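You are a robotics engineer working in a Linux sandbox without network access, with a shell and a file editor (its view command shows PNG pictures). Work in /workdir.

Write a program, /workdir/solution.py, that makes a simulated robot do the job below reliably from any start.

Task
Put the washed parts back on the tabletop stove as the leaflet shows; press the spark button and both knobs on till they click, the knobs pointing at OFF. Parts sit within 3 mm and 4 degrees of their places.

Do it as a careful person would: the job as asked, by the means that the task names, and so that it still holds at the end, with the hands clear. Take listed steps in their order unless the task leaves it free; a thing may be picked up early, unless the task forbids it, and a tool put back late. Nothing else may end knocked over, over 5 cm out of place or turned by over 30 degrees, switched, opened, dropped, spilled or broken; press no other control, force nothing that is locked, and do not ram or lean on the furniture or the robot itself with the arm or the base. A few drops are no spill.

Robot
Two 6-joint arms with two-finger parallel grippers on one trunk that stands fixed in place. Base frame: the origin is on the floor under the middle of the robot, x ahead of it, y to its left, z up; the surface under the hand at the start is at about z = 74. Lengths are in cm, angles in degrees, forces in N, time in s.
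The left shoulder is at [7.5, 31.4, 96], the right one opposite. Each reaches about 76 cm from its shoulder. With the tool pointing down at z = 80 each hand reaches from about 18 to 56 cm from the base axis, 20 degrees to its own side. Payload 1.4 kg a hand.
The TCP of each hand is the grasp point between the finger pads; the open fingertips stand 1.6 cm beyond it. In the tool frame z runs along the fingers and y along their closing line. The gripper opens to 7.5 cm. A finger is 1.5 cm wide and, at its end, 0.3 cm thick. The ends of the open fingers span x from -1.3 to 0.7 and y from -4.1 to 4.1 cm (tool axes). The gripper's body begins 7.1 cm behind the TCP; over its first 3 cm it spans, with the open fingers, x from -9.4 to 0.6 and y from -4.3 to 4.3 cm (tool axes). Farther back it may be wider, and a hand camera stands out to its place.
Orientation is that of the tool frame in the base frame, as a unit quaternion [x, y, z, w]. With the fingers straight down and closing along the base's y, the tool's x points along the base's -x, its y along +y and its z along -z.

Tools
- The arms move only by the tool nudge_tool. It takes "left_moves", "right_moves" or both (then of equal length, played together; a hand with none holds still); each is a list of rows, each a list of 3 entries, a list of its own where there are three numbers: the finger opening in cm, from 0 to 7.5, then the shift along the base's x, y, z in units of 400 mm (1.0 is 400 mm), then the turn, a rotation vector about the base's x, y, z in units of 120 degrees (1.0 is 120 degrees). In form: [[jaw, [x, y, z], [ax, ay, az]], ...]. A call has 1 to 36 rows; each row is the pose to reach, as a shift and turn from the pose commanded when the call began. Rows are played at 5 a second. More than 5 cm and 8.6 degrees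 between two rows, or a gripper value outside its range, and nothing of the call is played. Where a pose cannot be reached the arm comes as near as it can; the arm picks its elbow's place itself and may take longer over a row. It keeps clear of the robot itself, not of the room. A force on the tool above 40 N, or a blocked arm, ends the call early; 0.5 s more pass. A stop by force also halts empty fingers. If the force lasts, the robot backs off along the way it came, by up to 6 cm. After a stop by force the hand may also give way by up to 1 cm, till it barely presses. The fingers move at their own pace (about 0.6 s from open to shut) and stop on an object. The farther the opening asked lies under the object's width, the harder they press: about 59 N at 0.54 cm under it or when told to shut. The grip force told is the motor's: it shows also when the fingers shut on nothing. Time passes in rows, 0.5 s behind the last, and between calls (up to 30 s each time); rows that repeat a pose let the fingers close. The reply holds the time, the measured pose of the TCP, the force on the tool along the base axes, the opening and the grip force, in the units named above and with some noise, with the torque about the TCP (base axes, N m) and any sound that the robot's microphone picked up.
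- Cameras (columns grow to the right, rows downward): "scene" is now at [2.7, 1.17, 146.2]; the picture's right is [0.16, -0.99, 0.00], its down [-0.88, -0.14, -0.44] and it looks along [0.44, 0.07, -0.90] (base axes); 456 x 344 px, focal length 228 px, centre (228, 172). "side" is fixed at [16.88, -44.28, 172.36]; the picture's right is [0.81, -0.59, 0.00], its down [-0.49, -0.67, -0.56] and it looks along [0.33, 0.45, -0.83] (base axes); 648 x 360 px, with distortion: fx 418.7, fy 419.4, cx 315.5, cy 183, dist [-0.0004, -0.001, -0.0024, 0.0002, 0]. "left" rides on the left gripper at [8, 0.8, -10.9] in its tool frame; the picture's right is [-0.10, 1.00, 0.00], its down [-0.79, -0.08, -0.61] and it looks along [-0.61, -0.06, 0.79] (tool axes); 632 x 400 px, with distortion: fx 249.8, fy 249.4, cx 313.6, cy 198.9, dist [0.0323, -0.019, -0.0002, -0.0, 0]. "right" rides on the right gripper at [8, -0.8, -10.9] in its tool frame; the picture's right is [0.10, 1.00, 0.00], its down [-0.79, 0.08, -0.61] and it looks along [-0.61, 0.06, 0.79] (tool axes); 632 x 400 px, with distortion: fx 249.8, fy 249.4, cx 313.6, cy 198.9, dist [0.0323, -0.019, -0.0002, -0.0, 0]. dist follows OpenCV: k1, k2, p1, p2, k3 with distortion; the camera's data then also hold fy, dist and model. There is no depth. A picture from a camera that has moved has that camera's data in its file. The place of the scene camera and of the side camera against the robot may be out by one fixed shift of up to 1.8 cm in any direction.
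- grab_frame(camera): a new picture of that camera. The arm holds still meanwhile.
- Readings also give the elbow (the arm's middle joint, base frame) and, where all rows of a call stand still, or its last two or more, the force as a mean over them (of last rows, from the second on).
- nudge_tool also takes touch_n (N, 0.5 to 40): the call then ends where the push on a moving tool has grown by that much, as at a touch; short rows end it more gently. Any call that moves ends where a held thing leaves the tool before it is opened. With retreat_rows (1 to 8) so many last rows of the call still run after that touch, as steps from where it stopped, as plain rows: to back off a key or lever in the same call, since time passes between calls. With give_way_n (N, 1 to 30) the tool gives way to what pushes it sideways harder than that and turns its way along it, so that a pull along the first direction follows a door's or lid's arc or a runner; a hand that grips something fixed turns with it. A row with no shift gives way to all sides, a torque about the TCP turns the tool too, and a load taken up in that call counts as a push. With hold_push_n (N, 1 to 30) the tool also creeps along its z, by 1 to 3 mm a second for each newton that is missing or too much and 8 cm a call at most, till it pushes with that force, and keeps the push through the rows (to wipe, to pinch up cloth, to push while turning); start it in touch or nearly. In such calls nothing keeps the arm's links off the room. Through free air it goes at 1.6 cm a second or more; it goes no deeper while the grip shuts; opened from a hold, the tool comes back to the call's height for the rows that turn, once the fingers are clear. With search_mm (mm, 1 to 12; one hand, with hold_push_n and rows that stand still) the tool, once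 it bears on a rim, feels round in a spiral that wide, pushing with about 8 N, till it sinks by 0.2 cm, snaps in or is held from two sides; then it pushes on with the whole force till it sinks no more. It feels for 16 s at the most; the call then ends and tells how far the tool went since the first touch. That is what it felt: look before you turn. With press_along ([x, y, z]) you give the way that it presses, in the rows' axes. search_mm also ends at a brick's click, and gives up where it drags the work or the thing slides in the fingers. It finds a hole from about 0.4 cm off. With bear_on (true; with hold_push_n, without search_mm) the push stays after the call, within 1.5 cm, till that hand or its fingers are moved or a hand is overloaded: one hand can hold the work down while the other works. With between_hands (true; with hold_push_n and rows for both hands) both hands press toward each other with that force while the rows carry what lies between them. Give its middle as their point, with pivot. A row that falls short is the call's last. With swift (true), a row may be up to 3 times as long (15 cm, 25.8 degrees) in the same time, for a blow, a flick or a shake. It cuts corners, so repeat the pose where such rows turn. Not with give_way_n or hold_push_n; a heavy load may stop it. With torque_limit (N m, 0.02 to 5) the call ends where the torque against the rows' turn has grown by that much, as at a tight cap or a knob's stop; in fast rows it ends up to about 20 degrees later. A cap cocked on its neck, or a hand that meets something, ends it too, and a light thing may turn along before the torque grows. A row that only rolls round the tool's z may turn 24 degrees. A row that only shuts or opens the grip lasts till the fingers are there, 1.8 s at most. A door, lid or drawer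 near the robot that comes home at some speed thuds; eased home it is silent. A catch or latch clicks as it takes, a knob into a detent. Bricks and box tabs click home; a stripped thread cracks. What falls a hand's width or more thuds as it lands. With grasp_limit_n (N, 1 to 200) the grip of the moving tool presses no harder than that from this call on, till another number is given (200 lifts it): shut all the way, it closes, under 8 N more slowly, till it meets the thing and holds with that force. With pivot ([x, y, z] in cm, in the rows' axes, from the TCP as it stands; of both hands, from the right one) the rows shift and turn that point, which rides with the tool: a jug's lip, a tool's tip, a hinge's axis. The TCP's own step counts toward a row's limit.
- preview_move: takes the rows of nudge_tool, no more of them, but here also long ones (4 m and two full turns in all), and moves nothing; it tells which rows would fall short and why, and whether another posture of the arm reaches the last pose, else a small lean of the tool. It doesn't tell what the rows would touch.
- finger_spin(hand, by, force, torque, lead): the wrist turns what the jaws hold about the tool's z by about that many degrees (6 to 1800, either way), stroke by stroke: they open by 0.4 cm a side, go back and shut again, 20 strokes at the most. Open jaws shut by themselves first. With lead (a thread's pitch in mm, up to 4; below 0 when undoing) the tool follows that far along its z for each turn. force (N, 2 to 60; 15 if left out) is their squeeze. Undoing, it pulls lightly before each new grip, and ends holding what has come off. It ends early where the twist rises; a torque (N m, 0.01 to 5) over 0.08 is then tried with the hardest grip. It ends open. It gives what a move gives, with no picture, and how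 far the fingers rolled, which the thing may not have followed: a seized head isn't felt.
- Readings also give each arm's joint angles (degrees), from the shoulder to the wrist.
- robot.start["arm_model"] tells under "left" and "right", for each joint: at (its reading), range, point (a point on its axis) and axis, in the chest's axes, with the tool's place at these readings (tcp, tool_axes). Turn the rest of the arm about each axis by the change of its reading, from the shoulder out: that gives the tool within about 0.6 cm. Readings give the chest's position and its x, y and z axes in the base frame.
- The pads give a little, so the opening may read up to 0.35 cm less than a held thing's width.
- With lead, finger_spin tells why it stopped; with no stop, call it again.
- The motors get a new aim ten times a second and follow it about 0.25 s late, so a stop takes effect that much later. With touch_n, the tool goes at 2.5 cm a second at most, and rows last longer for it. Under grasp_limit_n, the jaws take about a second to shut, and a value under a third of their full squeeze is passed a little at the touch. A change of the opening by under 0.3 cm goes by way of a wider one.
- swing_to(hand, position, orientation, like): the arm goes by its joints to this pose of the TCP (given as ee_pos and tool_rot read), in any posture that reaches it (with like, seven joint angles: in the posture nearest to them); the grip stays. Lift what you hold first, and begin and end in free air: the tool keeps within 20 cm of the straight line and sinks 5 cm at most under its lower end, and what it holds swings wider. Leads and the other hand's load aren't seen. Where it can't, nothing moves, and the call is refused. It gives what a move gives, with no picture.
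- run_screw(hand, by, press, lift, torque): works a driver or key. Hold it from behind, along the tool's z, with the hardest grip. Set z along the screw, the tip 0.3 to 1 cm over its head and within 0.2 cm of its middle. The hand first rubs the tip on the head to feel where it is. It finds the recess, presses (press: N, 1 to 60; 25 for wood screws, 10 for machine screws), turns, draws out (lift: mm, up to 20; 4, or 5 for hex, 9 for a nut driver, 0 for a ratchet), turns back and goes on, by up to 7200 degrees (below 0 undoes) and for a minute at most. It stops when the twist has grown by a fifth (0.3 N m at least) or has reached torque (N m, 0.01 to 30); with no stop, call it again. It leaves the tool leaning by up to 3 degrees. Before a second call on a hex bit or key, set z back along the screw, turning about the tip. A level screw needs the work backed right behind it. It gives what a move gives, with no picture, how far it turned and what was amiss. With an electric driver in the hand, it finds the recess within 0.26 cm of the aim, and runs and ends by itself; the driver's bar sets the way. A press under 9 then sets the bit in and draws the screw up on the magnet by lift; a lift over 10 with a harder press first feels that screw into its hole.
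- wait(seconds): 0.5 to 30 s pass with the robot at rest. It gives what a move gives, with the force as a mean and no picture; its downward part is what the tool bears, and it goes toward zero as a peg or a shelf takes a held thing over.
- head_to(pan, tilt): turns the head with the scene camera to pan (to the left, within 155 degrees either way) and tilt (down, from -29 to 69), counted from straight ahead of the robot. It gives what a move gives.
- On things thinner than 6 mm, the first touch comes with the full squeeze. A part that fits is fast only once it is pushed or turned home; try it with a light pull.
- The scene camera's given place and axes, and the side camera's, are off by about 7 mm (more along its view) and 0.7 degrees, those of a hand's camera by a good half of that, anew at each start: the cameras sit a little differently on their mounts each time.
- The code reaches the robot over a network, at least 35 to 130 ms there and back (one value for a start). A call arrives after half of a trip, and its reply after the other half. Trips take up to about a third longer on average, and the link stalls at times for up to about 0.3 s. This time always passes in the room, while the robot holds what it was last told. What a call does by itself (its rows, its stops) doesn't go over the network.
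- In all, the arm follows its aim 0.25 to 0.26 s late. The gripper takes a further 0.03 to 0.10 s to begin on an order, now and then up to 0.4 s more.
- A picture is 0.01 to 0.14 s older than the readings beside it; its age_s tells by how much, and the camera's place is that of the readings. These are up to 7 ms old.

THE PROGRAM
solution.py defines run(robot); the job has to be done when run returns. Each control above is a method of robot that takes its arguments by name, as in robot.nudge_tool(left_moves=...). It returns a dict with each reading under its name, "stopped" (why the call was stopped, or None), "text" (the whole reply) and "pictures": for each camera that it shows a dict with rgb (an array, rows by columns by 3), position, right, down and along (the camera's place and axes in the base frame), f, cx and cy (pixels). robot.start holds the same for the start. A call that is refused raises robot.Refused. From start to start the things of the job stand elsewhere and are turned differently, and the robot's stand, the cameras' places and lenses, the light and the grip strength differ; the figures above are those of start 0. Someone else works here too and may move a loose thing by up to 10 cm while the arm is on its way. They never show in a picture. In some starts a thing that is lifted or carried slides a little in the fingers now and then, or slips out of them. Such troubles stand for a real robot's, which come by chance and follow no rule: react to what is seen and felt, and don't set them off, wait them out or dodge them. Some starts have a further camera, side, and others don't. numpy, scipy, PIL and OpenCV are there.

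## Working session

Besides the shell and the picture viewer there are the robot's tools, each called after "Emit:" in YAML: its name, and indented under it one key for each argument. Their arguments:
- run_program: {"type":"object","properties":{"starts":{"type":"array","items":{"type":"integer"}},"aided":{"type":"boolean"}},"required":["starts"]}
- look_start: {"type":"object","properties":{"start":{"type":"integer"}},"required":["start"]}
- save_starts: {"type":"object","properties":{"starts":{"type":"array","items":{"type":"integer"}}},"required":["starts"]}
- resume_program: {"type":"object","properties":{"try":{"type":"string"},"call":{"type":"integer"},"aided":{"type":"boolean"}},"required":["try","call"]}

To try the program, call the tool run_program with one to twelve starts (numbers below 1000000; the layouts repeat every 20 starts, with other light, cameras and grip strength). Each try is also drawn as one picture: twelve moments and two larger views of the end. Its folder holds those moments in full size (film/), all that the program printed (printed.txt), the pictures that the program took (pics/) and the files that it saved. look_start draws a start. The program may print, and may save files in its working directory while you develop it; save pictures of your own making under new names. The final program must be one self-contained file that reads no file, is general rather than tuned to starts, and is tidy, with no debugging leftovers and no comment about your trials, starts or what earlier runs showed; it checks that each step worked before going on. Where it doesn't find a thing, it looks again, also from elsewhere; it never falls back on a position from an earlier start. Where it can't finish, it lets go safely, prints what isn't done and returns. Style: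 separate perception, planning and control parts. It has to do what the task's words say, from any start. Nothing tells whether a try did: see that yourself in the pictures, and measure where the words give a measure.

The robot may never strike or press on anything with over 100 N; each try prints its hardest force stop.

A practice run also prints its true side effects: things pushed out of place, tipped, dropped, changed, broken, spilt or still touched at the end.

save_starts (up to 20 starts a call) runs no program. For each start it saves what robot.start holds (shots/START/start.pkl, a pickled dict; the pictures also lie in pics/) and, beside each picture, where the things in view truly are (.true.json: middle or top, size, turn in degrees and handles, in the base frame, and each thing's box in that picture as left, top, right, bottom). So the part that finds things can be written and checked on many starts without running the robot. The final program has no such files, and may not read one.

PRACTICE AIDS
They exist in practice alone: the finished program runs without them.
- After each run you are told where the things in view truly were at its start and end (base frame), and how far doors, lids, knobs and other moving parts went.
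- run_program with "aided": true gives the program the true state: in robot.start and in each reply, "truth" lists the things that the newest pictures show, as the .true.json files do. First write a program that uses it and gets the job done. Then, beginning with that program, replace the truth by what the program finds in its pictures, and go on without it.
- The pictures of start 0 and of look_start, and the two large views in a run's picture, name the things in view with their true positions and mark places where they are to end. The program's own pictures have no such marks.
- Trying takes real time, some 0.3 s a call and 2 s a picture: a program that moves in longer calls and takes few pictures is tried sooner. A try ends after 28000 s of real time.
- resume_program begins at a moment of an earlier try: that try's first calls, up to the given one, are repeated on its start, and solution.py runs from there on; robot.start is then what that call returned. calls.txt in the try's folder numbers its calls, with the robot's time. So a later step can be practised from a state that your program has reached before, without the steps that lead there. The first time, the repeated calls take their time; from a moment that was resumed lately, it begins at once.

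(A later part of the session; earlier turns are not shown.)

```bash
cd /workdir && cat src/f1_scene.py src/f2_search.py
```

```text
# ======================================================================================
# Perception: where the things and the hands are
# ======================================================================================

class Mishap(Exception):
    """A step did not go as planned."""


class Slip(Mishap):
    """The held part has left the fingers."""


class Doubt(Mishap):
    """A part may not be what it was taken for."""

    def __init__(self, part, message):
        super().__init__(message)
        self.part = part


class NotFound(Mishap):
    """A part has been looked for all over, in vain."""


class StoveLost(Mishap):
    """A picture does not show the stove where it should."""


@dataclass(eq=False)
class Part:
    kind: Kind
    pose: np.ndarray
    covariance: np.ndarray
    merit: float = 1.0     # of the sighting that told what it is
    checked: bool = False  # by a second look
    place: Place = None    # once it is seen to sit there


class Scene:
    """The things on the table, as far as they have been seen."""

    def __init__(self):
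        self.stove, self.leaflets, self.boards, self.parts = None, [], [], []
        self.approached = None    # the place to which a part is on its way

    def landmarks(self, but=None):
        return [(STOVE, self.stove)] + [(p.kind.shape, p.pose) for p in self.parts if p.place and p is not but]

    def things(self, but=None):
        return [(STOVE, self.stove)] + [(p.kind.shape, p.pose) for p in self.parts if p is not but]

    def fixtures(self):
        return [(STOVE, self.stove)] + [(LEAFLET, T) for T in self.leaflets] + [(BOARD, T) for T in self.boards]

    def obstacles(self, but=None):
        return self.fixtures() + self.things(but)[1:]

    def goal(self, place):
        return self.stove @ place.local

    def entry(self, place):
        """Where a part must go in: a support follows its pan, which has some play."""
        goal = self.goal(place)
        for part in self.parts if place.kind is SUPPORT else ():
            if part.place and part.kind is PAN and gap_between(part.pose, goal) < 1:
                return shifted(goal, level(part.pose - goal))
        return goal

    def open_places(self):
        return [place for place in PLACES if not any(p.place is place for p in self.parts)]

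    def covered(self, place):
        """Whether a later part sits over this place."""
        return any(gap_between(later.local, place.local) < 1 and later not in self.open_places()
                   for later in PLACES[PLACES.index(place) + 1:])

    def move_stove(self, motion):
        self.stove = motion @ self.stove
        for part in self.parts:
            if part.place:
                part.pose = motion @ part.pose

    def loose(self, kind):
        return [p for p in self.parts if p.kind is kind and not p.place]

    def missing(self):
        return [kind for kind in KINDS
                if sum(p.kind is kind for p in self.parts) < sum(place.kind is kind for place in PLACES)]

    def admit(self, new):
        """Take in a sighted part, unless better sightings leave no room for it."""
        def clash(part):
            small, large = sorted([part.kind.radius, new.kind.radius])
            may_bear_it = wanted and part.place and part.kind is not new.kind
            return gap_between(part.pose, new.pose) < large < 2.7 * small and not may_bear_it

        wanted = new.kind in self.missing()
        rivals = [p for p in self.parts if clash(p)]
        if not wanted and not any(p.kind is new.kind for p in rivals):
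            rivals.append(min(self.parts, key=lambda p: (p.kind is not new.kind, bool(p.place), p.merit)))
        if all(p.merit < new.merit and not p.place for p in rivals):
            self.parts = [p for p in self.parts if p not in rivals] + [new]

    def resting(self, kind, point):
        """The pose and its covariance of a part that stands on what lies under this point."""
        def outside(T, half):
            return (np.abs(carry(inverse(T), point)[:2]) - half).max()

        off_board = min([outside(T, BOARD_HALF) for T in self.boards], default=0.0)
        if outside(self.stove, STOVE_HALF) < 0:
            height, lean, rise = STOVE_TOP, 8.0, 0.6
        elif -0.7 < off_board < kind.radius + 0.7:
            height, lean, rise = (TABLE + BOARD_TOP) / 2, min(20 / kind.radius, 9.0), 0.3
        else:
            height, lean, rise = BOARD_TOP if off_board < 0 else TABLE, 0.7, 0.2
        return upright(*point[:2], height), kind.doubt(lean, (0.4, 0.4, rise))

    def track(self, part, view, doubt, upset, fresh):
        """Update a part from a picture; False if it isn't there.

        `doubt` is added to the part's covariance, or the greater `upset` if that fits the picture far better.
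        A part that was seen just before (`fresh`) is less readily taken to be upset or gone.
        """
        bodies, others = [(part.kind.shape, pose())], self.things(part)
        lead, least = (0.3, 0.45) if fresh else (0.12, 0.53)
        fit = search_pose(view, bodies, part.pose, part.covariance + doubt, others)
        if fit.support + lead < 0.97:
            wide = search_pose(view, bodies, part.pose, part.covariance + upset, others)
            fit = wide if wide.support > fit.support + lead else fit
        if fit.support < least or fit.seen < 20:
            return False
        spin = 0 if part.kind.period else yaw_of(inverse(part.pose) @ fit.pose)
        part.pose, part.covariance = fit.pose @ upright(0, 0, 0, -spin), fit.covariance
        return True


class Hand:
    """What is known of one hand: where it is, how its camera sits and what it holds."""

    SLIDE = (4, 11, 4), (0.7, 0.25, 0.7)    # turn and shift of a part that slides, in the tool's axes

    def __init__(self, name, reply, picture):
        self.name, self.error = name, ArmError(name)
        self.note(reply)
        self.lens = View(picture)
        self.stated_mount = inverse(self.error.reading) @ self.lens.stated
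        self.mount, self.mount_doubt = self.stated_mount, np.diag(spread(0.4, 0.4) ** 2)
        self.aim, self.jaw = self.error.reading, FULL_OPENING    # where the last order would bring it on average
        self.part, self.hold = None, None    # the part in its fingers, and its pose in the tool's frame
        self.sees_stove = False              # in its newest picture
        self.balked = []                     # poses that it has lately failed to reach

    @property
    def tool(self):
        return self.error.true_pose()

    def note(self, reply):
        rotation = Rotation.from_quat(reply[f'{self.name}_tool_rot']).as_matrix()
        self.error.follow(pose(rotation, reply[f'{self.name}_ee_pos']))
        self.width = reply[f'{self.name}_grip_width']

    def calibrate(self, picture):
        """Find how the camera sits from where it shows the empty fingers."""
        view = View(picture)
        view.camera = self.mount
        fit = search_pose(view, [(finger_outline(self.name, self.width), pose())], pose(), self.mount_doubt)
        if fit.support > 0.6:
            self.mount = inverse(fit.pose) @ self.mount
            self.mount_doubt = fit.covariance + np.diag(spread(0.05, 0.02) ** 2)
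        return fit.support > 0.6

    def view(self, picture):
        view = View(picture)
        self.error.follow(view.stated @ inverse(self.stated_mount))
        view.camera = self.tool @ self.mount
        view.screens = [(gripper_shape(self.name, self.width), inverse(self.mount))]
        return view

    def window(self, points):
        """Which points (camera frame) are well inside the picture and clear of the open gripper."""
        rays = grid(np.arange(-80, 81), np.arange(-80, 81), [50.0])
        free = self.lens.inside(self.lens.pixels(rays))
        free &= ~gripper_shape(self.name, FULL_OPENING).blocks(carry(self.mount, rays), self.mount[:3, 3])
        free = cv2.erode(free.reshape(161, 161).astype(np.uint8), np.ones((7, 7)))
        cells = np.clip(50 * points[..., :2] / np.maximum(points[..., 2:], 1e-3) + 80.5, 0, 160).astype(int)
        return free[cells[..., 0], cells[..., 1]]

    def locate(self, view, scene):
        """Correct the hand's pose by what the picture shows of the stove; False if it doesn't show it."""
        tool, held = self.tool, [(self.part.kind.shape, self.tool @ self.hold)] if self.part else []
        frame = pose(position=tool[:3, 3])
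        bodies = [(shape, inverse(frame) @ T) for shape, T in scene.landmarks(self.part)]
        fit = search_pose(view, bodies, frame, self.error.uncertainty(), held)
        plain = fit.seen > 1200
        if plain and fit.support < 0.6:
            self.error.allow_for_flex()
            fit = search_pose(view, bodies, frame, self.error.uncertainty(), held)
        if fit.support < (0.57 if plain else 0.73) or fit.seen < 100:
            return False
        self.error.learn(frame @ inverse(fit.pose) @ tool, fit.information)
        view.camera = self.tool @ self.mount
        return True

    def looseness(self, hold, turn_deg, shift_cm):
        """The covariance of a held part's pose if it turns and slides this much between the pads."""
        axes = self.tool[:3, :3]
        effect = np.kron(np.eye(2), axes)
        effect[3:, :3] = np.cross(axes.T, axes @ hold[:3, 3]).T
        return effect @ np.diag(spread(turn_deg, shift_cm) ** 2) @ effect.T

    def measure_hold(self, view, scene, turn_deg, shift_cm, fresh):
        """Update the held part's pose from a picture; False if it isn't seen in the fingers."""
        part, carried = self.part, self.tool @ self.hold
        axes = np.kron(np.eye(2), carried[:3, :3] @ part.pose[:3, :3].T)
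        part.pose, part.covariance = carried, axes @ part.covariance @ axes.T
        doubt, upset = self.looseness(self.hold, turn_deg, shift_cm), self.looseness(self.hold, *self.SLIDE)
        found = scene.track(part, view, doubt, upset, fresh) or self.find_swung(view, scene)
        self.hold = inverse(self.tool) @ part.pose
        return found

    def find_swung(self, view, scene):
        """Look for the held part where it hangs if it has swung far round between the pads."""
        part, pads = self.part, pose(position=(0, 0, 0.8))
        holds = [pads @ pose(turn(1, swing)) @ inverse(pads) @ self.hold for swing in (-55, -28, 28, 55)]
        fits = [search_pose(view, [(part.kind.shape, pose())], self.tool @ hold, self.looseness(hold, *self.SLIDE),
                            scene.things(part)) for hold in holds]
        for fit in sorted(fits, key=lambda fit: -fit.support):
            if fit.support > 0.7 and fit.seen > 60:
                part.pose, part.covariance = fit.pose, fit.covariance
                return True
        return False


# ======================================================================================
# Perception: finding things whose place is not known
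# ======================================================================================

def scan(view, shape, T, offsets, others=(), count=48):
    """How well the picture bears out the shape at T when it is shifted by each of the offsets."""
    outline = outline_of(view, [(shape, pose())], T, others, count)
    if outline is None:
        return np.zeros(len(offsets))
    points, normal, tone = outline
    to_camera = inverse(view.camera)
    seen = carry(to_camera @ T, points) + (offsets @ to_camera[:3, :3].T)[:, None]
    return view.agreement(view.pixels(seen.astype(np.float32)), normal, tone).mean(1)


def find_large(view, shape, guess, half, sigma, others=()):
    """Fit a large thing that stands within `half` (x, y) of the guess, turned by up to 24 degrees."""
    offsets = grid(*(steps(-h, h, 1.0) for h in half), [0.0])
    trials = [pose(turn(2, yaw) @ guess[:3, :3], guess[:3, 3]) for yaw in range(-24, 25, 3)]
    scores = np.array([scan(view, shape, T, offsets, others, 100) for T in trials])
    i, j = np.unravel_index(scores.argmax(), scores.shape)
    return search_pose(view, [(shape, pose())], shifted(trials[i], offsets[j]), sigma, others)


def find_stove(view):
    """The stove's pose from the head's picture, whose camera is corrected to see it level."""
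    fit = find_large(view, STOVE, upright(45, 5, STOVE_TOP), (22, 35), spread((0.7, 0.7, 2), 1.2))
    if fit.support < 0.6:
        return None
    stove = upright(*fit.pose[:2, 3], STOVE_TOP, yaw_of(fit.pose))
    view.camera = stove @ inverse(fit.pose) @ view.camera
    return stove


def find_boards(view, stove):
    """The draining boards on either side of the stove."""
    green, sigma = view.greenness(), spread((0.3, 0.3, 2), (1, 1, 0.2))
    fits = [find_large(green, BOARD, stove @ upright(0, side * 35, BOARD_TOP - STOVE_TOP), (10, 10), sigma,
                       [(STOVE, stove)]) for side in (1, -1)]
    return [upright(*fit.pose[:2, 3], BOARD_TOP, yaw_of(fit.pose)) for fit in fits if fit.support > 0.45]


def find_leaflets(view, stove):
    """The leaflet, which leans back on its stand behind the stove."""
    guess = stove @ upright(27, 0, TABLE - STOVE_TOP) @ pose(turn(1, -58)) @ upright(15, 0, 0)
    fit = find_large(view, LEAFLET, guess, (10, 14), spread((0.5, 2, 2), (1, 1, 0.5)), [(STOVE, stove)])
    return [fit.pose] if fit.support > 0.6 else []


class Coverage:
    """Tiles on the table and on the stove's top, and how much each of them needs a look."""

    TILE = STOVE_HALF / [2, 3]

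    def __init__(self, stove):
        local = grid(np.arange(-3, 5) + 0.5, np.arange(-10, 10) + 0.5) * self.TILE
        on_stove = (np.abs(local) < STOVE_HALF).all(1)
        self.tiles = carry(stove, np.c_[local, np.where(on_stove, 0, (TABLE + BOARD_TOP) / 2 - STOVE_TOP)])
        beside = (np.abs(local[:, 1]) > 10) & (np.abs(local[:, 1]) < 52) & (local[:, 0] < 27)
        self.need = np.where(beside & ~on_stove, 1.0, 0.2)
        self.cameras = []    # of the looks so far

    def expect(self, points, radius):
        """Something may have come to lie within the radius of one of these points."""
        distance = np.linalg.norm(self.tiles[:, None, :2] - np.reshape(points, (-1, 3))[:, :2], axis=2).min(1)
        self.need = np.maximum(self.need, 0.1 + 2 / (1 + (distance / radius) ** 4))
        self.cameras = []

    def note(self, camera, quality):
        self.need *= 1 - 0.85 * quality
        self.cameras.append(camera)


def has_colour(view, kind, T, others):
    paint = kind.paint
    face = view.colour(carry(T, circle(*paint.face)), others)
    if not all(low <= ratio <= high for ratio, (low, high) in zip(face[1:] / face[:-1], paint.colour)):
        return False
    return not face.mean() > paint.shade * view.colour(carry(T, circle(kind.radius + 1.2, 0)), others).mean()


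def has_spot(view, kind, T, others):
    paint = kind.paint
    if paint.contrast is None:
        return True
    spot, face = (view.colour(carry(T, points), others).mean() for points in ([paint.spot], circle(*paint.face)))
    return paint.contrast[0] < spot / face < paint.contrast[1]


def candidates(view, kind, tiles):
    """The points on these tiles where the picture suggests the outline of a part of this kind."""
    offsets = grid(*(steps(-side / 2, side / 2, 0.4) for side in Coverage.TILE), [0.0])
    scores = np.concatenate([scan(view, kind.foot or kind.shape, pose(position=tile), offsets) for tile in tiles])
    points = (tiles[:, None] + offsets).reshape(-1, 3)
    for _ in range(15):
        best = scores.argmax()
        if scores[best] < 0.45:
            break
        yield points[best]
        scores[np.linalg.norm(points - points[best], axis=1) < kind.radius] = 0


def guesses(view, scene, kind, tiles):
    """Poses, with their covariances, at which a part of this kind may stand."""
    eye = view.camera[:3, 3]
    for point in candidates(view, kind, tiles):
        guess, covariance = scene.resting(kind, point)
        guess[:3, 3] = eye + (point - eye) * (guess[2, 3] - eye[2]) / (point[2] - eye[2])
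        yield guess, covariance
    if scene.approached and scene.approached.kind is kind and kind in scene.missing():
        guess, covariance = raised(scene.goal(scene.approached), 0.4), kind.doubt(10, (1.0, 1.0, 0.5))
        yield search_pose(view, [(kind.shape, pose())], guess, covariance, scene.landmarks()).pose, covariance


def fit_parts(view, kind, guess, covariance, others):
    """The parts of this kind, however turned, that the picture may show near the guess."""
    if not has_colour(view, kind, guess, others):
        return
    if kind.period:
        offsets, covariance[2, 2] = grid(*[steps(-0.5, 0.5, 0.17)] * 2, [0.0]), np.radians(9) ** 2
        trials = [guess @ upright(0, 0, 0, yaw) for yaw in np.arange(0, kind.period, 6 if kind.radius > 4 else 10)]
        guess = max(trials, key=lambda T: scan(view, kind.shape, T, offsets, count=100).max())
    elif not has_spot(view, kind, guess, others):
        return
    for yaw in range(0, kind.period or 1, 180):
        fit = search_pose(view, [(kind.shape, pose())], guess @ upright(0, 0, 0, yaw), covariance, others, tries=1)
        if fit.support > 0.64 and fit.seen > 25 and all(test(view, kind, fit.pose, others)
                                                        for test in (has_colour, has_spot)):
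            edges = kind.shape.facing(carry(inverse(fit.pose), view.camera[:3, 3]))
            shown = view.open_to(carry(inverse(view.camera) @ fit.pose, edges.points),
                                 [(shape, inverse(view.camera) @ T) for shape, T in others]).mean()
            if shown > 0.55:
                yield Part(kind, fit.pose, fit.covariance, fit.support * shown * (fit.seen / kind.radius) ** 0.1)


def has_gone(view, part, others):
    """Whether the picture plainly shows the spot where a loose part was, but not the part."""
    to_camera = inverse(view.camera)
    around = carry(to_camera @ part.pose, circle(part.kind.radius + 0.5, 0.5))
    if (np.linalg.norm(around, axis=1).max() > 40
            or not view.open_to(around, [(shape, to_camera @ T) for shape, T in others]).all()):
        return False
    offsets = grid(*[steps(-1.0, 1.0, 0.2)] * 2, [0.0])
    scores = scan(view, part.kind.foot or part.kind.shape, part.pose, offsets, others)
    return scores.max() < 0.4 or not has_colour(view, part.kind, shifted(part.pose, offsets[scores.argmax()]), others)


def find_parts(view, scene, kinds, tiles):
    """Add to the scene the parts of these kinds that the picture shows on the tiles."""
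    others = scene.landmarks() + [(LEAFLET, T) for T in scene.leaflets]
    for kind in kinds:
        for guess, covariance in guesses(view, scene, kind, tiles):
            for part in fit_parts(view, kind, guess, covariance, others):
                scene.admit(part)
```

Emit:
run_program:
  starts: [50,70,90,110,60,61,62,63,64,65,66,67]
  aided: true

```text
start 50: the program ran to its end; ended at 936 s after 285 calls; force stops 0; side effects: none; picture: runs/018_start50/film.png
truly, at the start (base frame, cm): tabletop stove middle [50.7, 8.0, 78.3], turned -90.0 degrees; drip pan middle [61.9, 48.2, 75.3], turned -89.0 degrees; pan support middle [42.6, 48.0, 77.3], turned -89.0 degrees; large burner head middle [66.0, 33.5, 75.7], turned -89.0 degrees; large flame ring middle [52.2, -17.0, 75.2], turned -122.0 degrees; large burner cap middle [48.0, 33.3, 75.3], turned -89.0 degrees; drip pan middle [73.1, -30.2, 75.1], turned -151.0 degrees; pan support middle [41.4, -33.9, 77.3], turned -87.0 degrees; small burner head middle [68.5, -3.5, 75.1], turned -5.0 degrees; small flame ring middle [57.0, 33.4, 75.2], turned -89.0 degrees; small burner cap middle [43.3, -16.4, 75.3], turned -46.0 degrees; stove knob middle [39.0, 33.3, 76.0], turned -89.0 degrees; stove knob middle [33.7, -22.9, 76.0], turned -74.0 degrees; spark button middle [50.8, -25.8, 75.6], turned -87.0 degrees; teal draining board middle [52.4, 42.4, 74.3], turned -89.0 degrees; green draining board middle [50.9, -27.6, 74.3], turned -87.0 degrees
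truly, at the end (base frame, cm): tabletop stove middle [50.6, 8.0, 78.3], turned -90.0 degrees; drip pan middle [54.0, 17.5, 81.3], turned -160.0 degrees; pan support middle [42.6, 48.0, 77.3], turned -89.0 degrees; large burner head middle [54.1, 17.5, 82.5], turned -90.0 degrees; large flame ring middle [52.2, -17.0, 75.2], turned -122.0 degrees; large burner cap middle [48.0, 33.3, 75.3], turned -89.0 degrees; drip pan middle [53.9, -1.6, 81.3], turned -167.0 degrees; pan support middle [41.4, -33.9, 77.3], turned -87.0 degrees; small burner head middle [68.3, -3.5, 75.1], turned -6.0 degrees; small flame ring middle [57.0, 33.4, 75.2], turned -89.0 degrees; small burner cap middle [43.3, -16.4, 75.3], turned -46.0 degrees; stove knob middle [39.0, 33.3, 76.0], turned -89.0 degrees; stove knob middle [33.7, -22.9, 76.0], turned -74.0 degrees; spark button middle [50.8, -25.8, 75.6], turned -87.0 degrees; teal draining board middle [52.4, 42.4, 74.3], turned -89.0 degrees; green draining board middle [50.9, -27.6, 74.3], turned -87.0 degrees
[151] the right arm has no free way; trying again
[182] the right arm has no free way; trying again
[212] the right arm has no free way; trying again
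[254] the right arm has no free way; trying again
[283] the right arm has no free way; trying again
[286] Not done: right small burner head, left large flame ring, right small flame ring, left large burner cap, right small burner cap, left pan support, right pan support, left stove knob, right stove knob, spark button.

start 70: the program ran to its end; ended at 785 s after 256 calls; force stops 0; side effects: none; picture: runs/018_start70/film.png
truly, at the start (base frame, cm): tabletop stove middle [50.7, 8.0, 78.3], turned -90.0 degrees; drip pan middle [61.9, 48.2, 75.3], turned -89.0 degrees; pan support middle [42.6, 48.0, 77.3], turned -89.0 degrees; large burner head middle [66.0, 33.5, 75.7], turned -89.0 degrees; large flame ring middle [52.2, -17.0, 75.2], turned -122.0 degrees; large burner cap middle [48.0, 33.3, 75.3], turned -89.0 degrees; drip pan middle [73.1, -30.2, 75.1], turned -151.0 degrees; pan support middle [41.4, -33.9, 77.3], turned -87.0 degrees; small burner head middle [68.5, -3.5, 75.1], turned -5.0 degrees; small flame ring middle [57.0, 33.4, 75.2], turned -89.0 degrees; small burner cap middle [43.3, -16.4, 75.3], turned -46.0 degrees; stove knob middle [39.0, 33.3, 76.0], turned -89.0 degrees; stove knob middle [33.7, -22.9, 76.0], turned -74.0 degrees; spark button middle [50.8, -25.8, 75.6], turned -87.0 degrees; green draining board middle [50.9, -27.6, 74.3], turned -87.0 degrees; teal draining board middle [52.4, 42.4, 74.3], turned -89.0 degrees
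truly, at the end (base frame, cm): tabletop stove middle [50.6, 8.0, 78.3], turned -90.0 degrees; drip pan middle [54.1, 17.5, 81.3], turned -85.0 degrees; pan support middle [42.6, 48.0, 77.3], turned -89.0 degrees; large burner head middle [54.0, 17.6, 82.5], turned -90.0 degrees; large flame ring middle [52.2, -17.0, 75.2], turned -122.0 degrees; large burner cap middle [48.0, 33.3, 75.3], turned -89.0 degrees; drip pan middle [54.1, -1.5, 81.3], turned -176.0 degrees; pan support middle [41.4, -33.9, 77.3], turned -87.0 degrees; small burner head middle [68.5, -3.5, 75.1], turned -5.0 degrees; small flame ring middle [57.0, 33.4, 75.2], turned -89.0 degrees; small burner cap middle [43.3, -16.4, 75.3], turned -46.0 degrees; stove knob middle [39.0, 33.3, 76.0], turned -89.0 degrees; stove knob middle [33.7, -22.9, 76.0], turned -74.0 degrees; spark button middle [50.8, -25.8, 75.6], turned -87.0 degrees; teal draining board middle [52.4, 42.4, 74.3], turned -89.0 degrees; green draining board middle [50.9, -27.6, 74.3], turned -87.0 degrees
[160] the small burner head is out of reach; trying again
[164] the right arm has no free way; trying again
[177] the small burner head is out of reach; trying again
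[193] the small burner head is out of reach; trying again
[197] the right arm has no free way; trying again
[224] the right arm has no free way; trying again
[254] the small burner head is out of reach; trying again
[257] Not done: right small burner head, left large flame ring, right small flame ring, left large burner cap, right small burner cap, left pan support, right pan support, left stove knob, right stove knob, spark button.

start 90: the program ran to its end; ended at 842 s after 251 calls; force stops 0; side effects: none; picture: runs/018_start90/film.png
truly, at the start (base frame, cm): tabletop stove middle [50.7, 8.0, 78.3], turned -90.0 degrees; drip pan middle [61.9, 48.2, 75.3], turned -89.0 degrees; pan support middle [42.6, 48.0, 77.3], turned -89.0 degrees; large burner head middle [66.0, 33.5, 75.7], turned -89.0 degrees; large flame ring middle [52.2, -17.0, 75.2], turned -122.0 degrees; large burner cap middle [48.0, 33.3, 75.3], turned -89.0 degrees; drip pan middle [73.1, -30.2, 75.1], turned -151.0 degrees; pan support middle [41.4, -33.9, 77.3], turned -87.0 degrees; small burner head middle [68.5, -3.5, 75.1], turned -5.0 degrees; small flame ring middle [57.0, 33.4, 75.2], turned -89.0 degrees; small burner cap middle [43.3, -16.4, 75.3], turned -46.0 degrees; stove knob middle [39.0, 33.3, 76.0], turned -89.0 degrees; stove knob middle [33.7, -22.9, 76.0], turned -74.0 degrees; spark button middle [50.8, -25.8, 75.6], turned -87.0 degrees; teal draining board middle [52.4, 42.4, 74.3], turned -89.0 degrees; green draining board middle [50.9, -27.6, 74.3], turned -87.0 degrees
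truly, at the end (base frame, cm): tabletop stove middle [50.6, 8.0, 78.3], turned -90.0 degrees; drip pan middle [54.0, 17.6, 81.3], turned -83.0 degrees; pan support middle [42.6, 48.0, 77.3], turned -89.0 degrees; large burner head middle [54.0, 17.6, 82.5], turned -89.0 degrees; large flame ring middle [52.2, -17.0, 75.2], turned -122.0 degrees; large burner cap middle [48.0, 33.3, 75.3], turned -89.0 degrees; drip pan middle [54.0, -1.6, 81.3], turned -166.0 degrees; pan support middle [41.4, -33.9, 77.3], turned -87.0 degrees; small burner head middle [68.2, -3.4, 75.1], turned -6.0 degrees; small flame ring middle [57.0, 33.4, 75.2], turned -89.0 degrees; small burner cap middle [43.3, -16.4, 75.3], turned -46.0 degrees; stove knob middle [39.0, 33.3, 76.0], turned -89.0 degrees; stove knob middle [33.7, -22.9, 76.0], turned -74.0 degrees; spark button middle [50.8, -25.8, 75.6], turned -87.0 degrees; teal draining board middle [52.4, 42.4, 74.3], turned -89.0 degrees; green draining board middle [50.9, -27.6, 74.3], turned -87.0 degrees
[161] the small burner head is out of reach; trying again
[166] the small burner head is out of reach; trying again
[169] the small burner head is out of reach; trying again
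[172] the small burner head is out of reach; trying again
[175] the small burner head is out of reach; trying again
[190] the right arm has no free way; trying again
[217] the small burner head is out of reach; trying again
[221] the small burner head is out of reach; trying again
[237] the small burner head is out of reach; trying again
[252] Not done: right small burner head, left large flame ring, right small flame ring, left large burner cap, right small burner cap, left pan support, right pan support, left stove knob, right stove knob, spark button.

start 110: the program ran to its end; ended at 771 s after 223 calls; force stops 0; side effects: none; picture: runs/018_start110/film.png
truly, at the start (base frame, cm): tabletop stove middle [50.6, 8.0, 78.3], turned -90.0 degrees; drip pan middle [61.8, 48.2, 75.3], turned -89.0 degrees; pan support middle [42.5, 48.0, 77.3], turned -89.0 degrees; large burner head middle [66.0, 33.5, 75.7], turned -89.0 degrees; large flame ring middle [52.2, -16.9, 75.2], turned -122.0 degrees; large burner cap middle [48.0, 33.4, 75.3], turned -89.0 degrees; drip pan middle [73.1, -30.2, 75.1], turned -151.0 degrees; pan support middle [41.5, -33.9, 77.3], turned -87.0 degrees; small burner head middle [68.5, -3.5, 75.1], turned -5.0 degrees; small flame ring middle [57.0, 33.4, 75.2], turned -89.0 degrees; small burner cap middle [43.3, -16.4, 75.3], turned -46.0 degrees; stove knob middle [39.0, 33.3, 76.0], turned -89.0 degrees; stove knob middle [33.7, -22.9, 76.0], turned -74.0 degrees; spark button middle [50.8, -25.8, 75.6], turned -87.0 degrees; teal draining board middle [52.4, 42.4, 74.3], turned -89.0 degrees; green draining board middle [50.9, -27.6, 74.3], turned -87.0 degrees
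truly, at the end (base frame, cm): tabletop stove middle [50.6, 8.0, 78.3], turned -90.0 degrees; drip pan middle [53.9, 17.6, 81.3], turned -158.0 degrees; pan support middle [42.5, 48.0, 77.3], turned -89.0 degrees; large burner head middle [54.0, 17.6, 82.5], turned -89.0 degrees; large flame ring middle [52.2, -16.9, 75.2], turned -122.0 degrees; large burner cap middle [48.0, 33.4, 75.3], turned -89.0 degrees; drip pan middle [53.9, -1.5, 81.3], turned -131.0 degrees; pan support middle [41.5, -33.9, 77.3], turned -87.0 degrees; small burner head middle [68.4, -3.3, 75.1], turned -5.0 degrees; small flame ring middle [57.0, 33.4, 75.2], turned -89.0 degrees; small burner cap middle [43.3, -16.4, 75.3], turned -46.0 degrees; stove knob middle [39.0, 33.3, 76.0], turned -89.0 degrees; stove knob middle [33.7, -22.9, 76.0], turned -74.0 degrees; spark button middle [50.8, -25.8, 75.6], turned -87.0 degrees; teal draining board middle [52.4, 42.4, 74.3], turned -89.0 degrees; green draining board middle [50.9, -27.6, 74.3], turned -87.0 degrees
[157] the small burner head is out of reach; trying again
[161] the small burner head is out of reach; trying again
[164] the right arm has no free way; trying again
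[177] the small burner head is out of reach; trying again
[181] the small burner head is out of reach; trying again
[195] the small burner head is out of reach; trying again
[199] the right arm has no free way; trying again
[214] the small burner head is out of reach; trying again
[218] the small burner head is out of reach; trying again
[221] the small burner head is out of reach; trying again
[224] Not done: right small burner head, left large flame ring, right small flame ring, left large burner cap, right small burner cap, left pan support, right pan support, left stove knob, right stove knob, spark button.

start 60: the program ran to its end; ended at 558 s after 267 calls; force stops 0; side effects: none; picture: runs/018_start60/film.png
truly, at the start (base frame, cm): tabletop stove middle [43.8, 12.5, 78.3], turned -90.0 degrees; drip pan middle [55.5, 53.6, 75.3], turned -92.0 degrees; pan support middle [36.3, 54.3, 77.3], turned -92.0 degrees; large burner head middle [59.0, 38.7, 75.7], turned -92.0 degrees; large flame ring middle [51.5, -36.5, 75.1], turned 146.0 degrees; large burner cap middle [41.0, 39.4, 75.3], turned -92.0 degrees; drip pan middle [65.2, -30.0, 75.2], turned -91.0 degrees; pan support middle [34.8, -32.9, 77.3], turned 81.0 degrees; small burner head middle [64.4, -13.6, 75.5], turned 126.0 degrees; small flame ring middle [50.0, 39.1, 75.2], turned -92.0 degrees; small burner cap middle [49.8, -26.1, 75.3], turned -145.0 degrees; stove knob middle [33.4, 36.7, 76.0], turned 76.0 degrees; stove knob middle [29.1, -17.6, 76.0], turned -71.0 degrees; spark button middle [49.2, -19.7, 75.6], turned -35.0 degrees; green draining board middle [46.1, -22.2, 74.3], turned -90.0 degrees; teal draining board middle [45.9, 48.2, 74.3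], turned -92.0 degrees
truly, at the end (base frame, cm): tabletop stove middle [43.8, 12.5, 78.3], turned -90.0 degrees; drip pan middle [47.2, 22.1, 81.3], turned -82.0 degrees; pan support middle [36.3, 54.3, 77.3], turned -92.0 degrees; large burner head middle [47.2, 22.0, 82.5], turned -112.0 degrees; large flame ring middle [51.5, -36.5, 75.1], turned 146.0 degrees; large burner cap middle [41.0, 39.4, 75.3], turned -92.0 degrees; drip pan middle [47.0, 3.1, 81.3], turned -24.0 degrees; pan support middle [34.8, -32.9, 77.3], turned 81.0 degrees; small burner head middle [42.6, -11.2, 75.7], turned 158.0 degrees; small flame ring middle [50.0, 39.1, 75.2], turned -92.0 degrees; small burner cap middle [49.8, -26.1, 75.3], turned -145.0 degrees; stove knob middle [33.4, 36.7, 76.0], turned 76.0 degrees; stove knob middle [29.1, -17.6, 76.0], turned -71.0 degrees; spark button middle [49.2, -19.7, 75.6], turned -35.0 degrees; teal draining board middle [45.9, 48.2, 74.3], turned -92.0 degrees; green draining board middle [46.1, -22.2, 74.3], turned -90.0 degrees
[139] the small burner head is not where it was; trying again
[148] the small burner head is not where it was; trying again
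[159] the small burner head is not where it was; trying again
[172] the small burner head is not where it was; trying again
[183] the small burner head is not where it was; trying again
[194] the small burner head is not where it was; trying again
[203] the small burner head is not where it was; trying again
[214] the small burner head is not where it was; trying again
[225] the small burner head is not where it was; trying again
[236] the small burner head is not where it was; trying again
[245] the small burner head is not where it was; trying again
[254] the small burner head is not where it was; trying again
[265] the small burner head is not where it was; trying again
[268] Not done: right small burner head, left large flame ring, right small flame ring, left large burner cap, right small burner cap, left pan support, right pan support, left stove knob, right stove knob, spark button.

start 61: the program ran to its end; ended at 572 s after 367 calls; force stops 0; side effects: none; picture: runs/018_start61/film.png
truly, at the start (base frame, cm): tabletop stove middle [40.7, 18.0, 78.3], turned -90.0 degrees; drip pan middle [51.5, 57.8, 75.3], turned -91.0 degrees; pan support middle [32.2, 58.0, 77.3], turned -91.0 degrees; large burner head middle [55.3, 43.1, 75.7], turned -91.0 degrees; large flame ring middle [67.5, -12.4, 74.6], turned 30.0 degrees; large burner cap middle [37.3, 43.3, 75.3], turned -91.0 degrees; drip pan middle [54.5, -30.7, 75.3], turned -31.0 degrees; pan support middle [30.4, -31.3, 77.3], turned -16.0 degrees; small burner head middle [52.9, -11.0, 75.7], turned -109.0 degrees; small flame ring middle [46.3, 43.2, 75.2], turned -91.0 degrees; small burner cap middle [41.6, -10.6, 75.3], turned 179.0 degrees; stove knob middle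 [29.0, 41.9, 76.0], turned 24.0 degrees; stove knob middle [30.4, -7.1, 76.0], turned -152.0 degrees; spark button middle [32.5, -12.5, 75.6], turned -170.0 degrees; green draining board middle [39.7, -17.3, 74.3], turned -88.0 degrees; teal draining board middle [41.9, 52.2, 74.3], turned -91.0 degrees
truly, at the end (base frame, cm): tabletop stove middle [40.6, 18.0, 78.3], turned -90.0 degrees; drip pan middle [43.9, 27.6, 81.3], turned -78.0 degrees; pan support middle [44.0, 27.5, 83.6], turned -180.0 degrees; large burner head middle [44.0, 27.5, 82.5], turned -110.0 degrees; large flame ring middle [43.9, 27.5, 83.6], turned 111.0 degrees; large burner cap middle [44.0, 27.4, 84.4], turned -131.0 degrees; drip pan middle [44.0, 8.5, 81.3], turned -42.0 degrees; pan support middle [44.0, 8.6, 83.6], turned 90.0 degrees; small burner head middle [43.9, 8.5, 82.5], turned -89.0 degrees; small flame ring middle [43.9, 8.5, 83.6], turned 158.0 degrees; small burner cap middle [43.9, 8.5, 84.4], turned -159.0 degrees; stove knob middle [31.2, 27.5, 82.0], turned -89.0 degrees; stove knob middle [31.2, 8.5, 82.0], turned -89.0 degrees; spark button middle [31.2, 18.0, 81.6], turned -140.0 degrees; teal draining board middle [41.9, 52.2, 74.3], turned -91.0 degrees; sauced tortilla middle [55.2, -64.6, 75.9]
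[176] the small flame ring has slipped from the fingers; trying again
[368] All parts are in their places.

start 62: the program ran to its end; ended at 615 s after 357 calls; force stops 0; side effects: none; picture: runs/018_start62/film.png
truly, at the start (base frame, cm): tabletop stove middle [45.6, 3.0, 78.3], turned -90.0 degrees; drip pan middle [56.6, 43.4, 75.3], turned -91.0 degrees; pan support middle [37.3, 43.8, 77.3], turned -91.0 degrees; large burner head middle [60.3, 28.6, 75.7], turned -91.0 degrees; large flame ring middle [50.6, -23.2, 75.2], turned -90.0 degrees; large burner cap middle [42.3, 29.0, 75.3], turned -91.0 degrees; drip pan middle [53.8, -42.3, 75.3], turned -76.0 degrees; pan support middle [36.3, -37.9, 77.3], turned -90.0 degrees; small burner head middle [69.5, -27.7, 75.1], turned 7.0 degrees; small flame ring middle [51.3, 28.8, 75.2], turned -91.0 degrees; small burner cap middle [40.6, -26.8, 75.3], turned 33.0 degrees; stove knob middle [30.5, 26.3, 76.0], turned 70.0 degrees; stove knob middle [29.3, -20.7, 76.0], turned -30.0 degrees; spark button middle [46.1, -30.4, 75.6], turned -90.0 degrees; green draining board middle [46.1, -32.2, 74.3], turned -90.0 degrees; teal draining board middle [47.0, 37.9, 74.3], turned -91.0 degrees
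truly, at the end (base frame, cm): tabletop stove middle [45.6, 3.0, 78.3], turned -90.0 degrees; drip pan middle [49.0, 12.6, 81.3], turned -153.0 degrees; pan support middle [49.0, 12.5, 83.6], turned 180.0 degrees; large burner head middle [49.0, 12.6, 82.5], turned -112.0 degrees; large flame ring middle [49.0, 12.5, 83.6], turned -21.0 degrees; large burner cap middle [49.0, 12.5, 84.4], turned -112.0 degrees; drip pan middle [49.0, -6.5, 81.3], turned -52.0 degrees; pan support middle [49.0, -6.6, 83.6], turned 0.0 degrees; small burner head middle [49.0, -6.4, 82.5], turned 36.0 degrees; small flame ring middle [48.9, -6.5, 83.6], turned -132.0 degrees; small burner cap middle [49.0, -6.5, 84.4], turned 63.0 degrees; stove knob middle [36.2, 12.5, 82.0], turned -89.0 degrees; stove knob middle [36.2, -6.5, 82.0], turned -92.0 degrees; spark button middle [36.2, 3.0, 81.6], turned -41.0 degrees; teal draining board middle [47.0, 37.9, 74.3], turned -91.0 degrees; green draining board middle [46.1, -32.2, 74.3], turned -90.0 degrees
[358] All parts are in their places.

start 63: the program ran to its end; ended at 715 s after 450 calls; force stops 0; side effects: none; picture: runs/018_start63/film.png
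truly, at the start (base frame, cm): tabletop stove middle [45.6, 18.0, 78.3], turned -90.0 degrees; drip pan middle [55.6, 58.9, 75.3], turned -90.0 degrees; pan support middle [36.3, 58.9, 77.3], turned -90.0 degrees; large burner head middle [59.6, 44.2, 75.7], turned -90.0 degrees; large flame ring middle [50.0, -7.3, 75.2], turned 63.0 degrees; large burner cap middle [41.6, 44.2, 75.3], turned -90.0 degrees; drip pan middle [54.6, -29.4, 75.3], turned 91.0 degrees; pan support middle [36.7, -23.4, 77.3], turned -92.0 degrees; small burner head middle [71.3, -13.2, 75.1], turned -39.0 degrees; small flame ring middle [50.6, 44.2, 75.2], turned -90.0 degrees; small burner cap middle [59.6, -8.0, 75.3], turned -103.0 degrees; stove knob middle [31.5, 45.6, 76.0], turned 147.0 degrees; stove knob middle [29.7, -7.1, 76.0], turned -82.0 degrees; spark button middle [41.8, -11.8, 75.6], turned -178.0 degrees; teal draining board middle [46.1, 53.2, 74.3], turned -90.0 degrees; green draining board middle [46.7, -18.0, 74.3], turned -92.0 degrees
truly, at the end (base frame, cm): tabletop stove middle [45.6, 18.0, 78.3], turned -90.0 degrees; drip pan middle [48.9, 27.5, 81.3], turned 156.0 degrees; pan support middle [48.9, 27.5, 83.6], turned -180.0 degrees; large burner head middle [49.0, 27.6, 82.5], turned -108.0 degrees; large flame ring middle [49.0, 27.6, 83.6], turned -174.0 degrees; large burner cap middle [48.9, 27.6, 84.4], turned -109.0 degrees; drip pan middle [48.9, 8.5, 81.3], turned 56.0 degrees; pan support middle [49.0, 8.5, 83.6], turned -90.0 degrees; small burner head middle [48.9, 8.5, 82.5], turned 12.0 degrees; small flame ring middle [49.0, 8.5, 83.6], turned -139.0 degrees; small burner cap middle [49.0, 8.6, 84.4], turned -82.0 degrees; stove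 knob middle [36.2, 27.5, 82.0], turned -89.0 degrees; stove knob middle [36.2, 8.5, 82.0], turned -89.0 degrees; spark button middle [36.2, 18.0, 81.6], turned -147.0 degrees; teal draining board middle [46.1, 53.2, 74.3], turned -90.0 degrees; green draining board middle [46.7, -18.0, 74.3], turned -92.0 degrees
[95] the large burner head has slipped from the fingers; trying again
[342] the right pan support does not sit right; trying again
[451] All parts are in their places.

start 64: the program ran to its end; ended at 575 s after 345 calls; force stops 0; side effects: none; picture: runs/018_start64/film.png
truly, at the start (base frame, cm): tabletop stove middle [42.9, 2.3, 78.3], turned -88.0 degrees; drip pan middle [55.9, 43.8, 75.3], turned -88.0 degrees; pan support middle [36.6, 42.9, 77.3], turned -88.0 degrees; large burner head middle [60.5, 29.2, 75.7], turned -88.0 degrees; large flame ring middle [50.6, -23.2, 75.2], turned -90.0 degrees; large burner cap middle [42.6, 28.5, 75.3], turned -88.0 degrees; drip pan middle [57.0, -45.1, 75.3], turned 44.0 degrees; pan support middle [38.0, -39.1, 77.3], turned 88.0 degrees; small burner head middle [59.0, -29.8, 75.7], turned 5.0 degrees; small flame ring middle [51.6, 28.9, 75.2], turned -88.0 degrees; small burner cap middle [38.7, -24.9, 75.3], turned -170.0 degrees; stove knob middle [33.9, 30.4, 76.0], turned 140.0 degrees; stove knob middle [30.4, -24.9, 76.0], turned -126.0 degrees; spark button middle [49.0, -29.0, 75.6], turned -90.0 degrees; green draining board middle [46.1, -32.2, 74.3], turned -90.0 degrees; teal draining board middle [46.7, 37.7, 74.3], turned -88.0 degrees
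truly, at the end (base frame, cm): tabletop stove middle [42.9, 2.3, 78.3], turned -88.0 degrees; drip pan middle [46.0, 11.9, 81.3], turned -110.0 degrees; pan support middle [46.0, 11.9, 83.6], turned -178.0 degrees; large burner head middle [45.9, 11.9, 82.5], turned -115.0 degrees; large flame ring middle [45.9, 11.8, 83.6], turned 22.0 degrees; large burner cap middle [45.9, 11.9, 84.4], turned -115.0 degrees; drip pan middle [46.5, -7.2, 81.3], turned 123.0 degrees; pan support middle [46.6, -7.1, 83.6], turned -178.0 degrees; small burner head middle [46.5, -7.1, 82.5], turned 28.0 degrees; small flame ring middle [46.5, -7.0, 83.6], turned -125.0 degrees; small burner cap middle [46.5, -7.0, 84.4], turned 173.0 degrees; stove knob middle [33.1, 11.5, 82.0], turned -88.0 degrees; stove knob middle [33.7, -7.5, 82.0], turned -89.0 degrees; spark button middle [33.4, 2.0, 81.6], turned -47.0 degrees; teal draining board middle [46.7, 37.7, 74.3], turned -88.0 degrees; green draining board middle [46.1, -32.2, 74.3], turned -90.0 degrees
[346] All parts are in their places.

start 65: the program ran to its end; ended at 583 s after 365 calls; force stops 0; side effects: none; picture: runs/018_start65/film.png
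truly, at the start (base frame, cm): tabletop stove middle [50.2, 7.8, 78.3], turned -91.0 degrees; drip pan middle [60.6, 48.9, 75.3], turned -90.0 degrees; pan support middle [41.3, 48.9, 77.3], turned -90.0 degrees; large burner head middle [64.6, 34.2, 75.7], turned -90.0 degrees; large flame ring middle [55.6, -18.6, 75.2], turned -86.0 degrees; large burner cap middle [46.6, 34.2, 75.3], turned -90.0 degrees; drip pan middle [65.7, -32.0, 75.3], turned -14.0 degrees; pan support middle [42.3, -34.2, 77.3], turned -86.0 degrees; small burner head middle [65.6, -16.1, 75.7], turned 96.0 degrees; small flame ring middle [55.6, 34.2, 75.2], turned -90.0 degrees; small burner cap middle [47.7, -20.5, 75.3], turned 47.0 degrees; stove knob middle [34.0, 36.1, 76.0], turned -134.0 degrees; stove knob middle [34.6, -22.8, 76.0], turned 61.0 degrees; spark button middle [51.6, -26.1, 75.6], turned -86.0 degrees; teal draining board middle [51.1, 43.2, 74.3], turned -90.0 degrees; green draining board middle [51.7, -27.9, 74.3], turned -86.0 degrees
truly, at the end (base frame, cm): tabletop stove middle [50.2, 7.8, 78.3], turned -91.0 degrees; drip pan middle [53.7, 17.1, 81.3], turned -175.0 degrees; pan support middle [53.7, 17.1, 83.6], turned 180.0 degrees; large burner head middle [53.6, 17.2, 82.5], turned -111.0 degrees; large flame ring middle [53.6, 17.2, 83.6], turned -6.0 degrees; large burner cap middle [53.6, 17.2, 84.4], turned -110.0 degrees; drip pan middle [53.4, -1.8, 81.3], turned -13.0 degrees; pan support middle [53.4, -1.8, 83.6], turned -1.0 degrees; small burner head middle [53.5, -1.8, 82.5], turned 106.0 degrees; small flame ring middle [53.5, -1.7, 83.6], turned -130.0 degrees; small burner cap middle [53.5, -1.8, 84.4], turned 57.0 degrees; stove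 knob middle [40.9, 17.4, 82.0], turned -89.0 degrees; stove knob middle [40.7, -1.6, 82.0], turned -89.0 degrees; spark button middle [40.8, 7.9, 81.6], turned -47.0 degrees; teal draining board middle [51.1, 43.2, 74.3], turned -90.0 degrees; green draining board middle [51.7, -27.9, 74.3], turned -86.0 degrees
[366] All parts are in their places.

start 66: the program ran to its end; ended at 730 s after 432 calls; force stops 0; side effects: none; picture: runs/018_start66/film.png
truly, at the start (base frame, cm): tabletop stove middle [45.7, 13.0, 78.3], turned -90.0 degrees; drip pan middle [55.6, 53.4, 75.3], turned -92.0 degrees; pan support middle [36.3, 54.0, 77.3], turned -92.0 degrees; large burner head middle [59.1, 38.6, 75.7], turned -92.0 degrees; large flame ring middle [46.8, -11.5, 75.2], turned -48.0 degrees; large burner cap middle [41.1, 39.2, 75.3], turned -92.0 degrees; drip pan middle [57.5, -35.3, 75.3], turned 93.0 degrees; pan support middle [34.7, -28.2, 77.3], turned 10.0 degrees; small burner head middle [59.6, -13.2, 75.7], turned -90.0 degrees; small flame ring middle [50.1, 38.9, 75.2], turned -92.0 degrees; small burner cap middle [70.6, -12.6, 74.7], turned -168.0 degrees; stove knob middle [33.7, 43.5, 76.0], turned -162.0 degrees; stove knob middle [35.7, -13.8, 76.0], turned -110.0 degrees; spark button middle [45.5, -23.7, 75.6], turned 91.0 degrees; green draining board middle [46.1, -22.2, 74.3], turned -90.0 degrees; teal draining board middle [45.9, 48.0, 74.3], turned -92.0 degrees
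truly, at the end (base frame, cm): tabletop stove middle [45.6, 13.0, 78.3], turned -90.0 degrees; drip pan middle [49.0, 22.6, 81.3], turned -168.0 degrees; pan support middle [49.0, 22.6, 83.6], turned -180.0 degrees; large burner head middle [49.0, 22.5, 82.5], turned -121.0 degrees; large flame ring middle [49.0, 22.5, 83.6], turned -47.0 degrees; large burner cap middle [49.1, 22.5, 84.4], turned -111.0 degrees; drip pan middle [49.0, 3.4, 81.3], turned 88.0 degrees; pan support middle [48.8, 3.5, 83.6], turned 0.0 degrees; small burner head middle [48.9, 3.5, 82.5], turned -70.0 degrees; small flame ring middle [49.0, 3.5, 83.6], turned -132.0 degrees; small burner cap middle [49.0, 3.4, 84.4], turned -129.0 degrees; stove knob middle [36.2, 22.5, 82.0], turned -89.0 degrees; stove knob middle [36.2, 3.5, 82.0], turned -89.0 degrees; spark button middle [36.2, 13.0, 81.6], turned 131.0 degrees; teal draining board middle [45.9, 48.0, 74.3], turned -92.0 degrees; green draining board middle [46.1, -22.2, 74.3], turned -90.0 degrees
[359] the stove knob is not where it was; trying again
[433] All parts are in their places.

start 67: the program ran to its end; ended at 646 s after 390 calls; force stops 0; side effects: none; picture: runs/018_start67/film.png
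truly, at the start (base frame, cm): tabletop stove middle [40.6, 8.0, 78.3], turned -90.0 degrees; drip pan middle [50.6, 48.9, 75.3], turned -90.0 degrees; pan support middle [31.3, 48.9, 77.3], turned -90.0 degrees; large burner head middle [54.6, 34.2, 75.7], turned -90.0 degrees; large flame ring middle [45.6, -18.2, 75.2], turned -90.0 degrees; large burner cap middle [36.6, 34.2, 75.3], turned -90.0 degrees; drip pan middle [61.2, -33.6, 75.1], turned 57.0 degrees; pan support middle [37.0, -37.9, 77.3], turned 62.0 degrees; small burner head middle [55.3, -14.7, 75.7], turned 8.0 degrees; small flame ring middle [45.6, 34.2, 75.2], turned -90.0 degrees; small burner cap middle [34.8, -15.6, 75.3], turned -143.0 degrees; stove knob middle [29.3, 37.8, 76.0], turned 93.0 degrees; stove knob middle [24.2, -18.2, 76.0], turned -120.0 degrees; spark button middle [41.1, -25.4, 75.6], turned -90.0 degrees; teal draining board middle [41.1, 43.2, 74.3], turned -90.0 degrees; green draining board middle [41.1, -27.2, 74.3], turned -90.0 degrees
truly, at the end (base frame, cm): tabletop stove middle [40.6, 8.0, 78.3], turned -90.0 degrees; drip pan middle [44.0, 17.6, 81.3], turned -109.0 degrees; pan support middle [44.0, 17.6, 83.6], turned 180.0 degrees; large burner head middle [44.0, 17.5, 82.5], turned -80.0 degrees; large flame ring middle [44.1, 17.5, 83.6], turned -7.0 degrees; large burner cap middle [44.0, 17.5, 84.4], turned -110.0 degrees; drip pan middle [44.1, -1.5, 81.3], turned 50.0 degrees; pan support middle [44.0, -1.5, 83.6], turned 90.0 degrees; small burner head middle [44.0, -1.5, 82.5], turned 59.0 degrees; small flame ring middle [44.0, -1.5, 83.6], turned -130.0 degrees; small burner cap middle [44.0, -1.5, 84.4], turned 177.0 degrees; stove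 knob middle [31.2, 17.5, 82.0], turned -89.0 degrees; stove knob middle [31.2, -1.5, 82.0], turned -90.0 degrees; spark button middle [31.2, 8.0, 81.6], turned -40.0 degrees; teal draining board middle [41.1, 43.2, 74.3], turned -90.0 degrees; green draining board middle [41.1, -27.2, 74.3], turned -90.0 degrees
[66] the drip pan has slipped from the fingers; trying again
[391] All parts are in their places.
```

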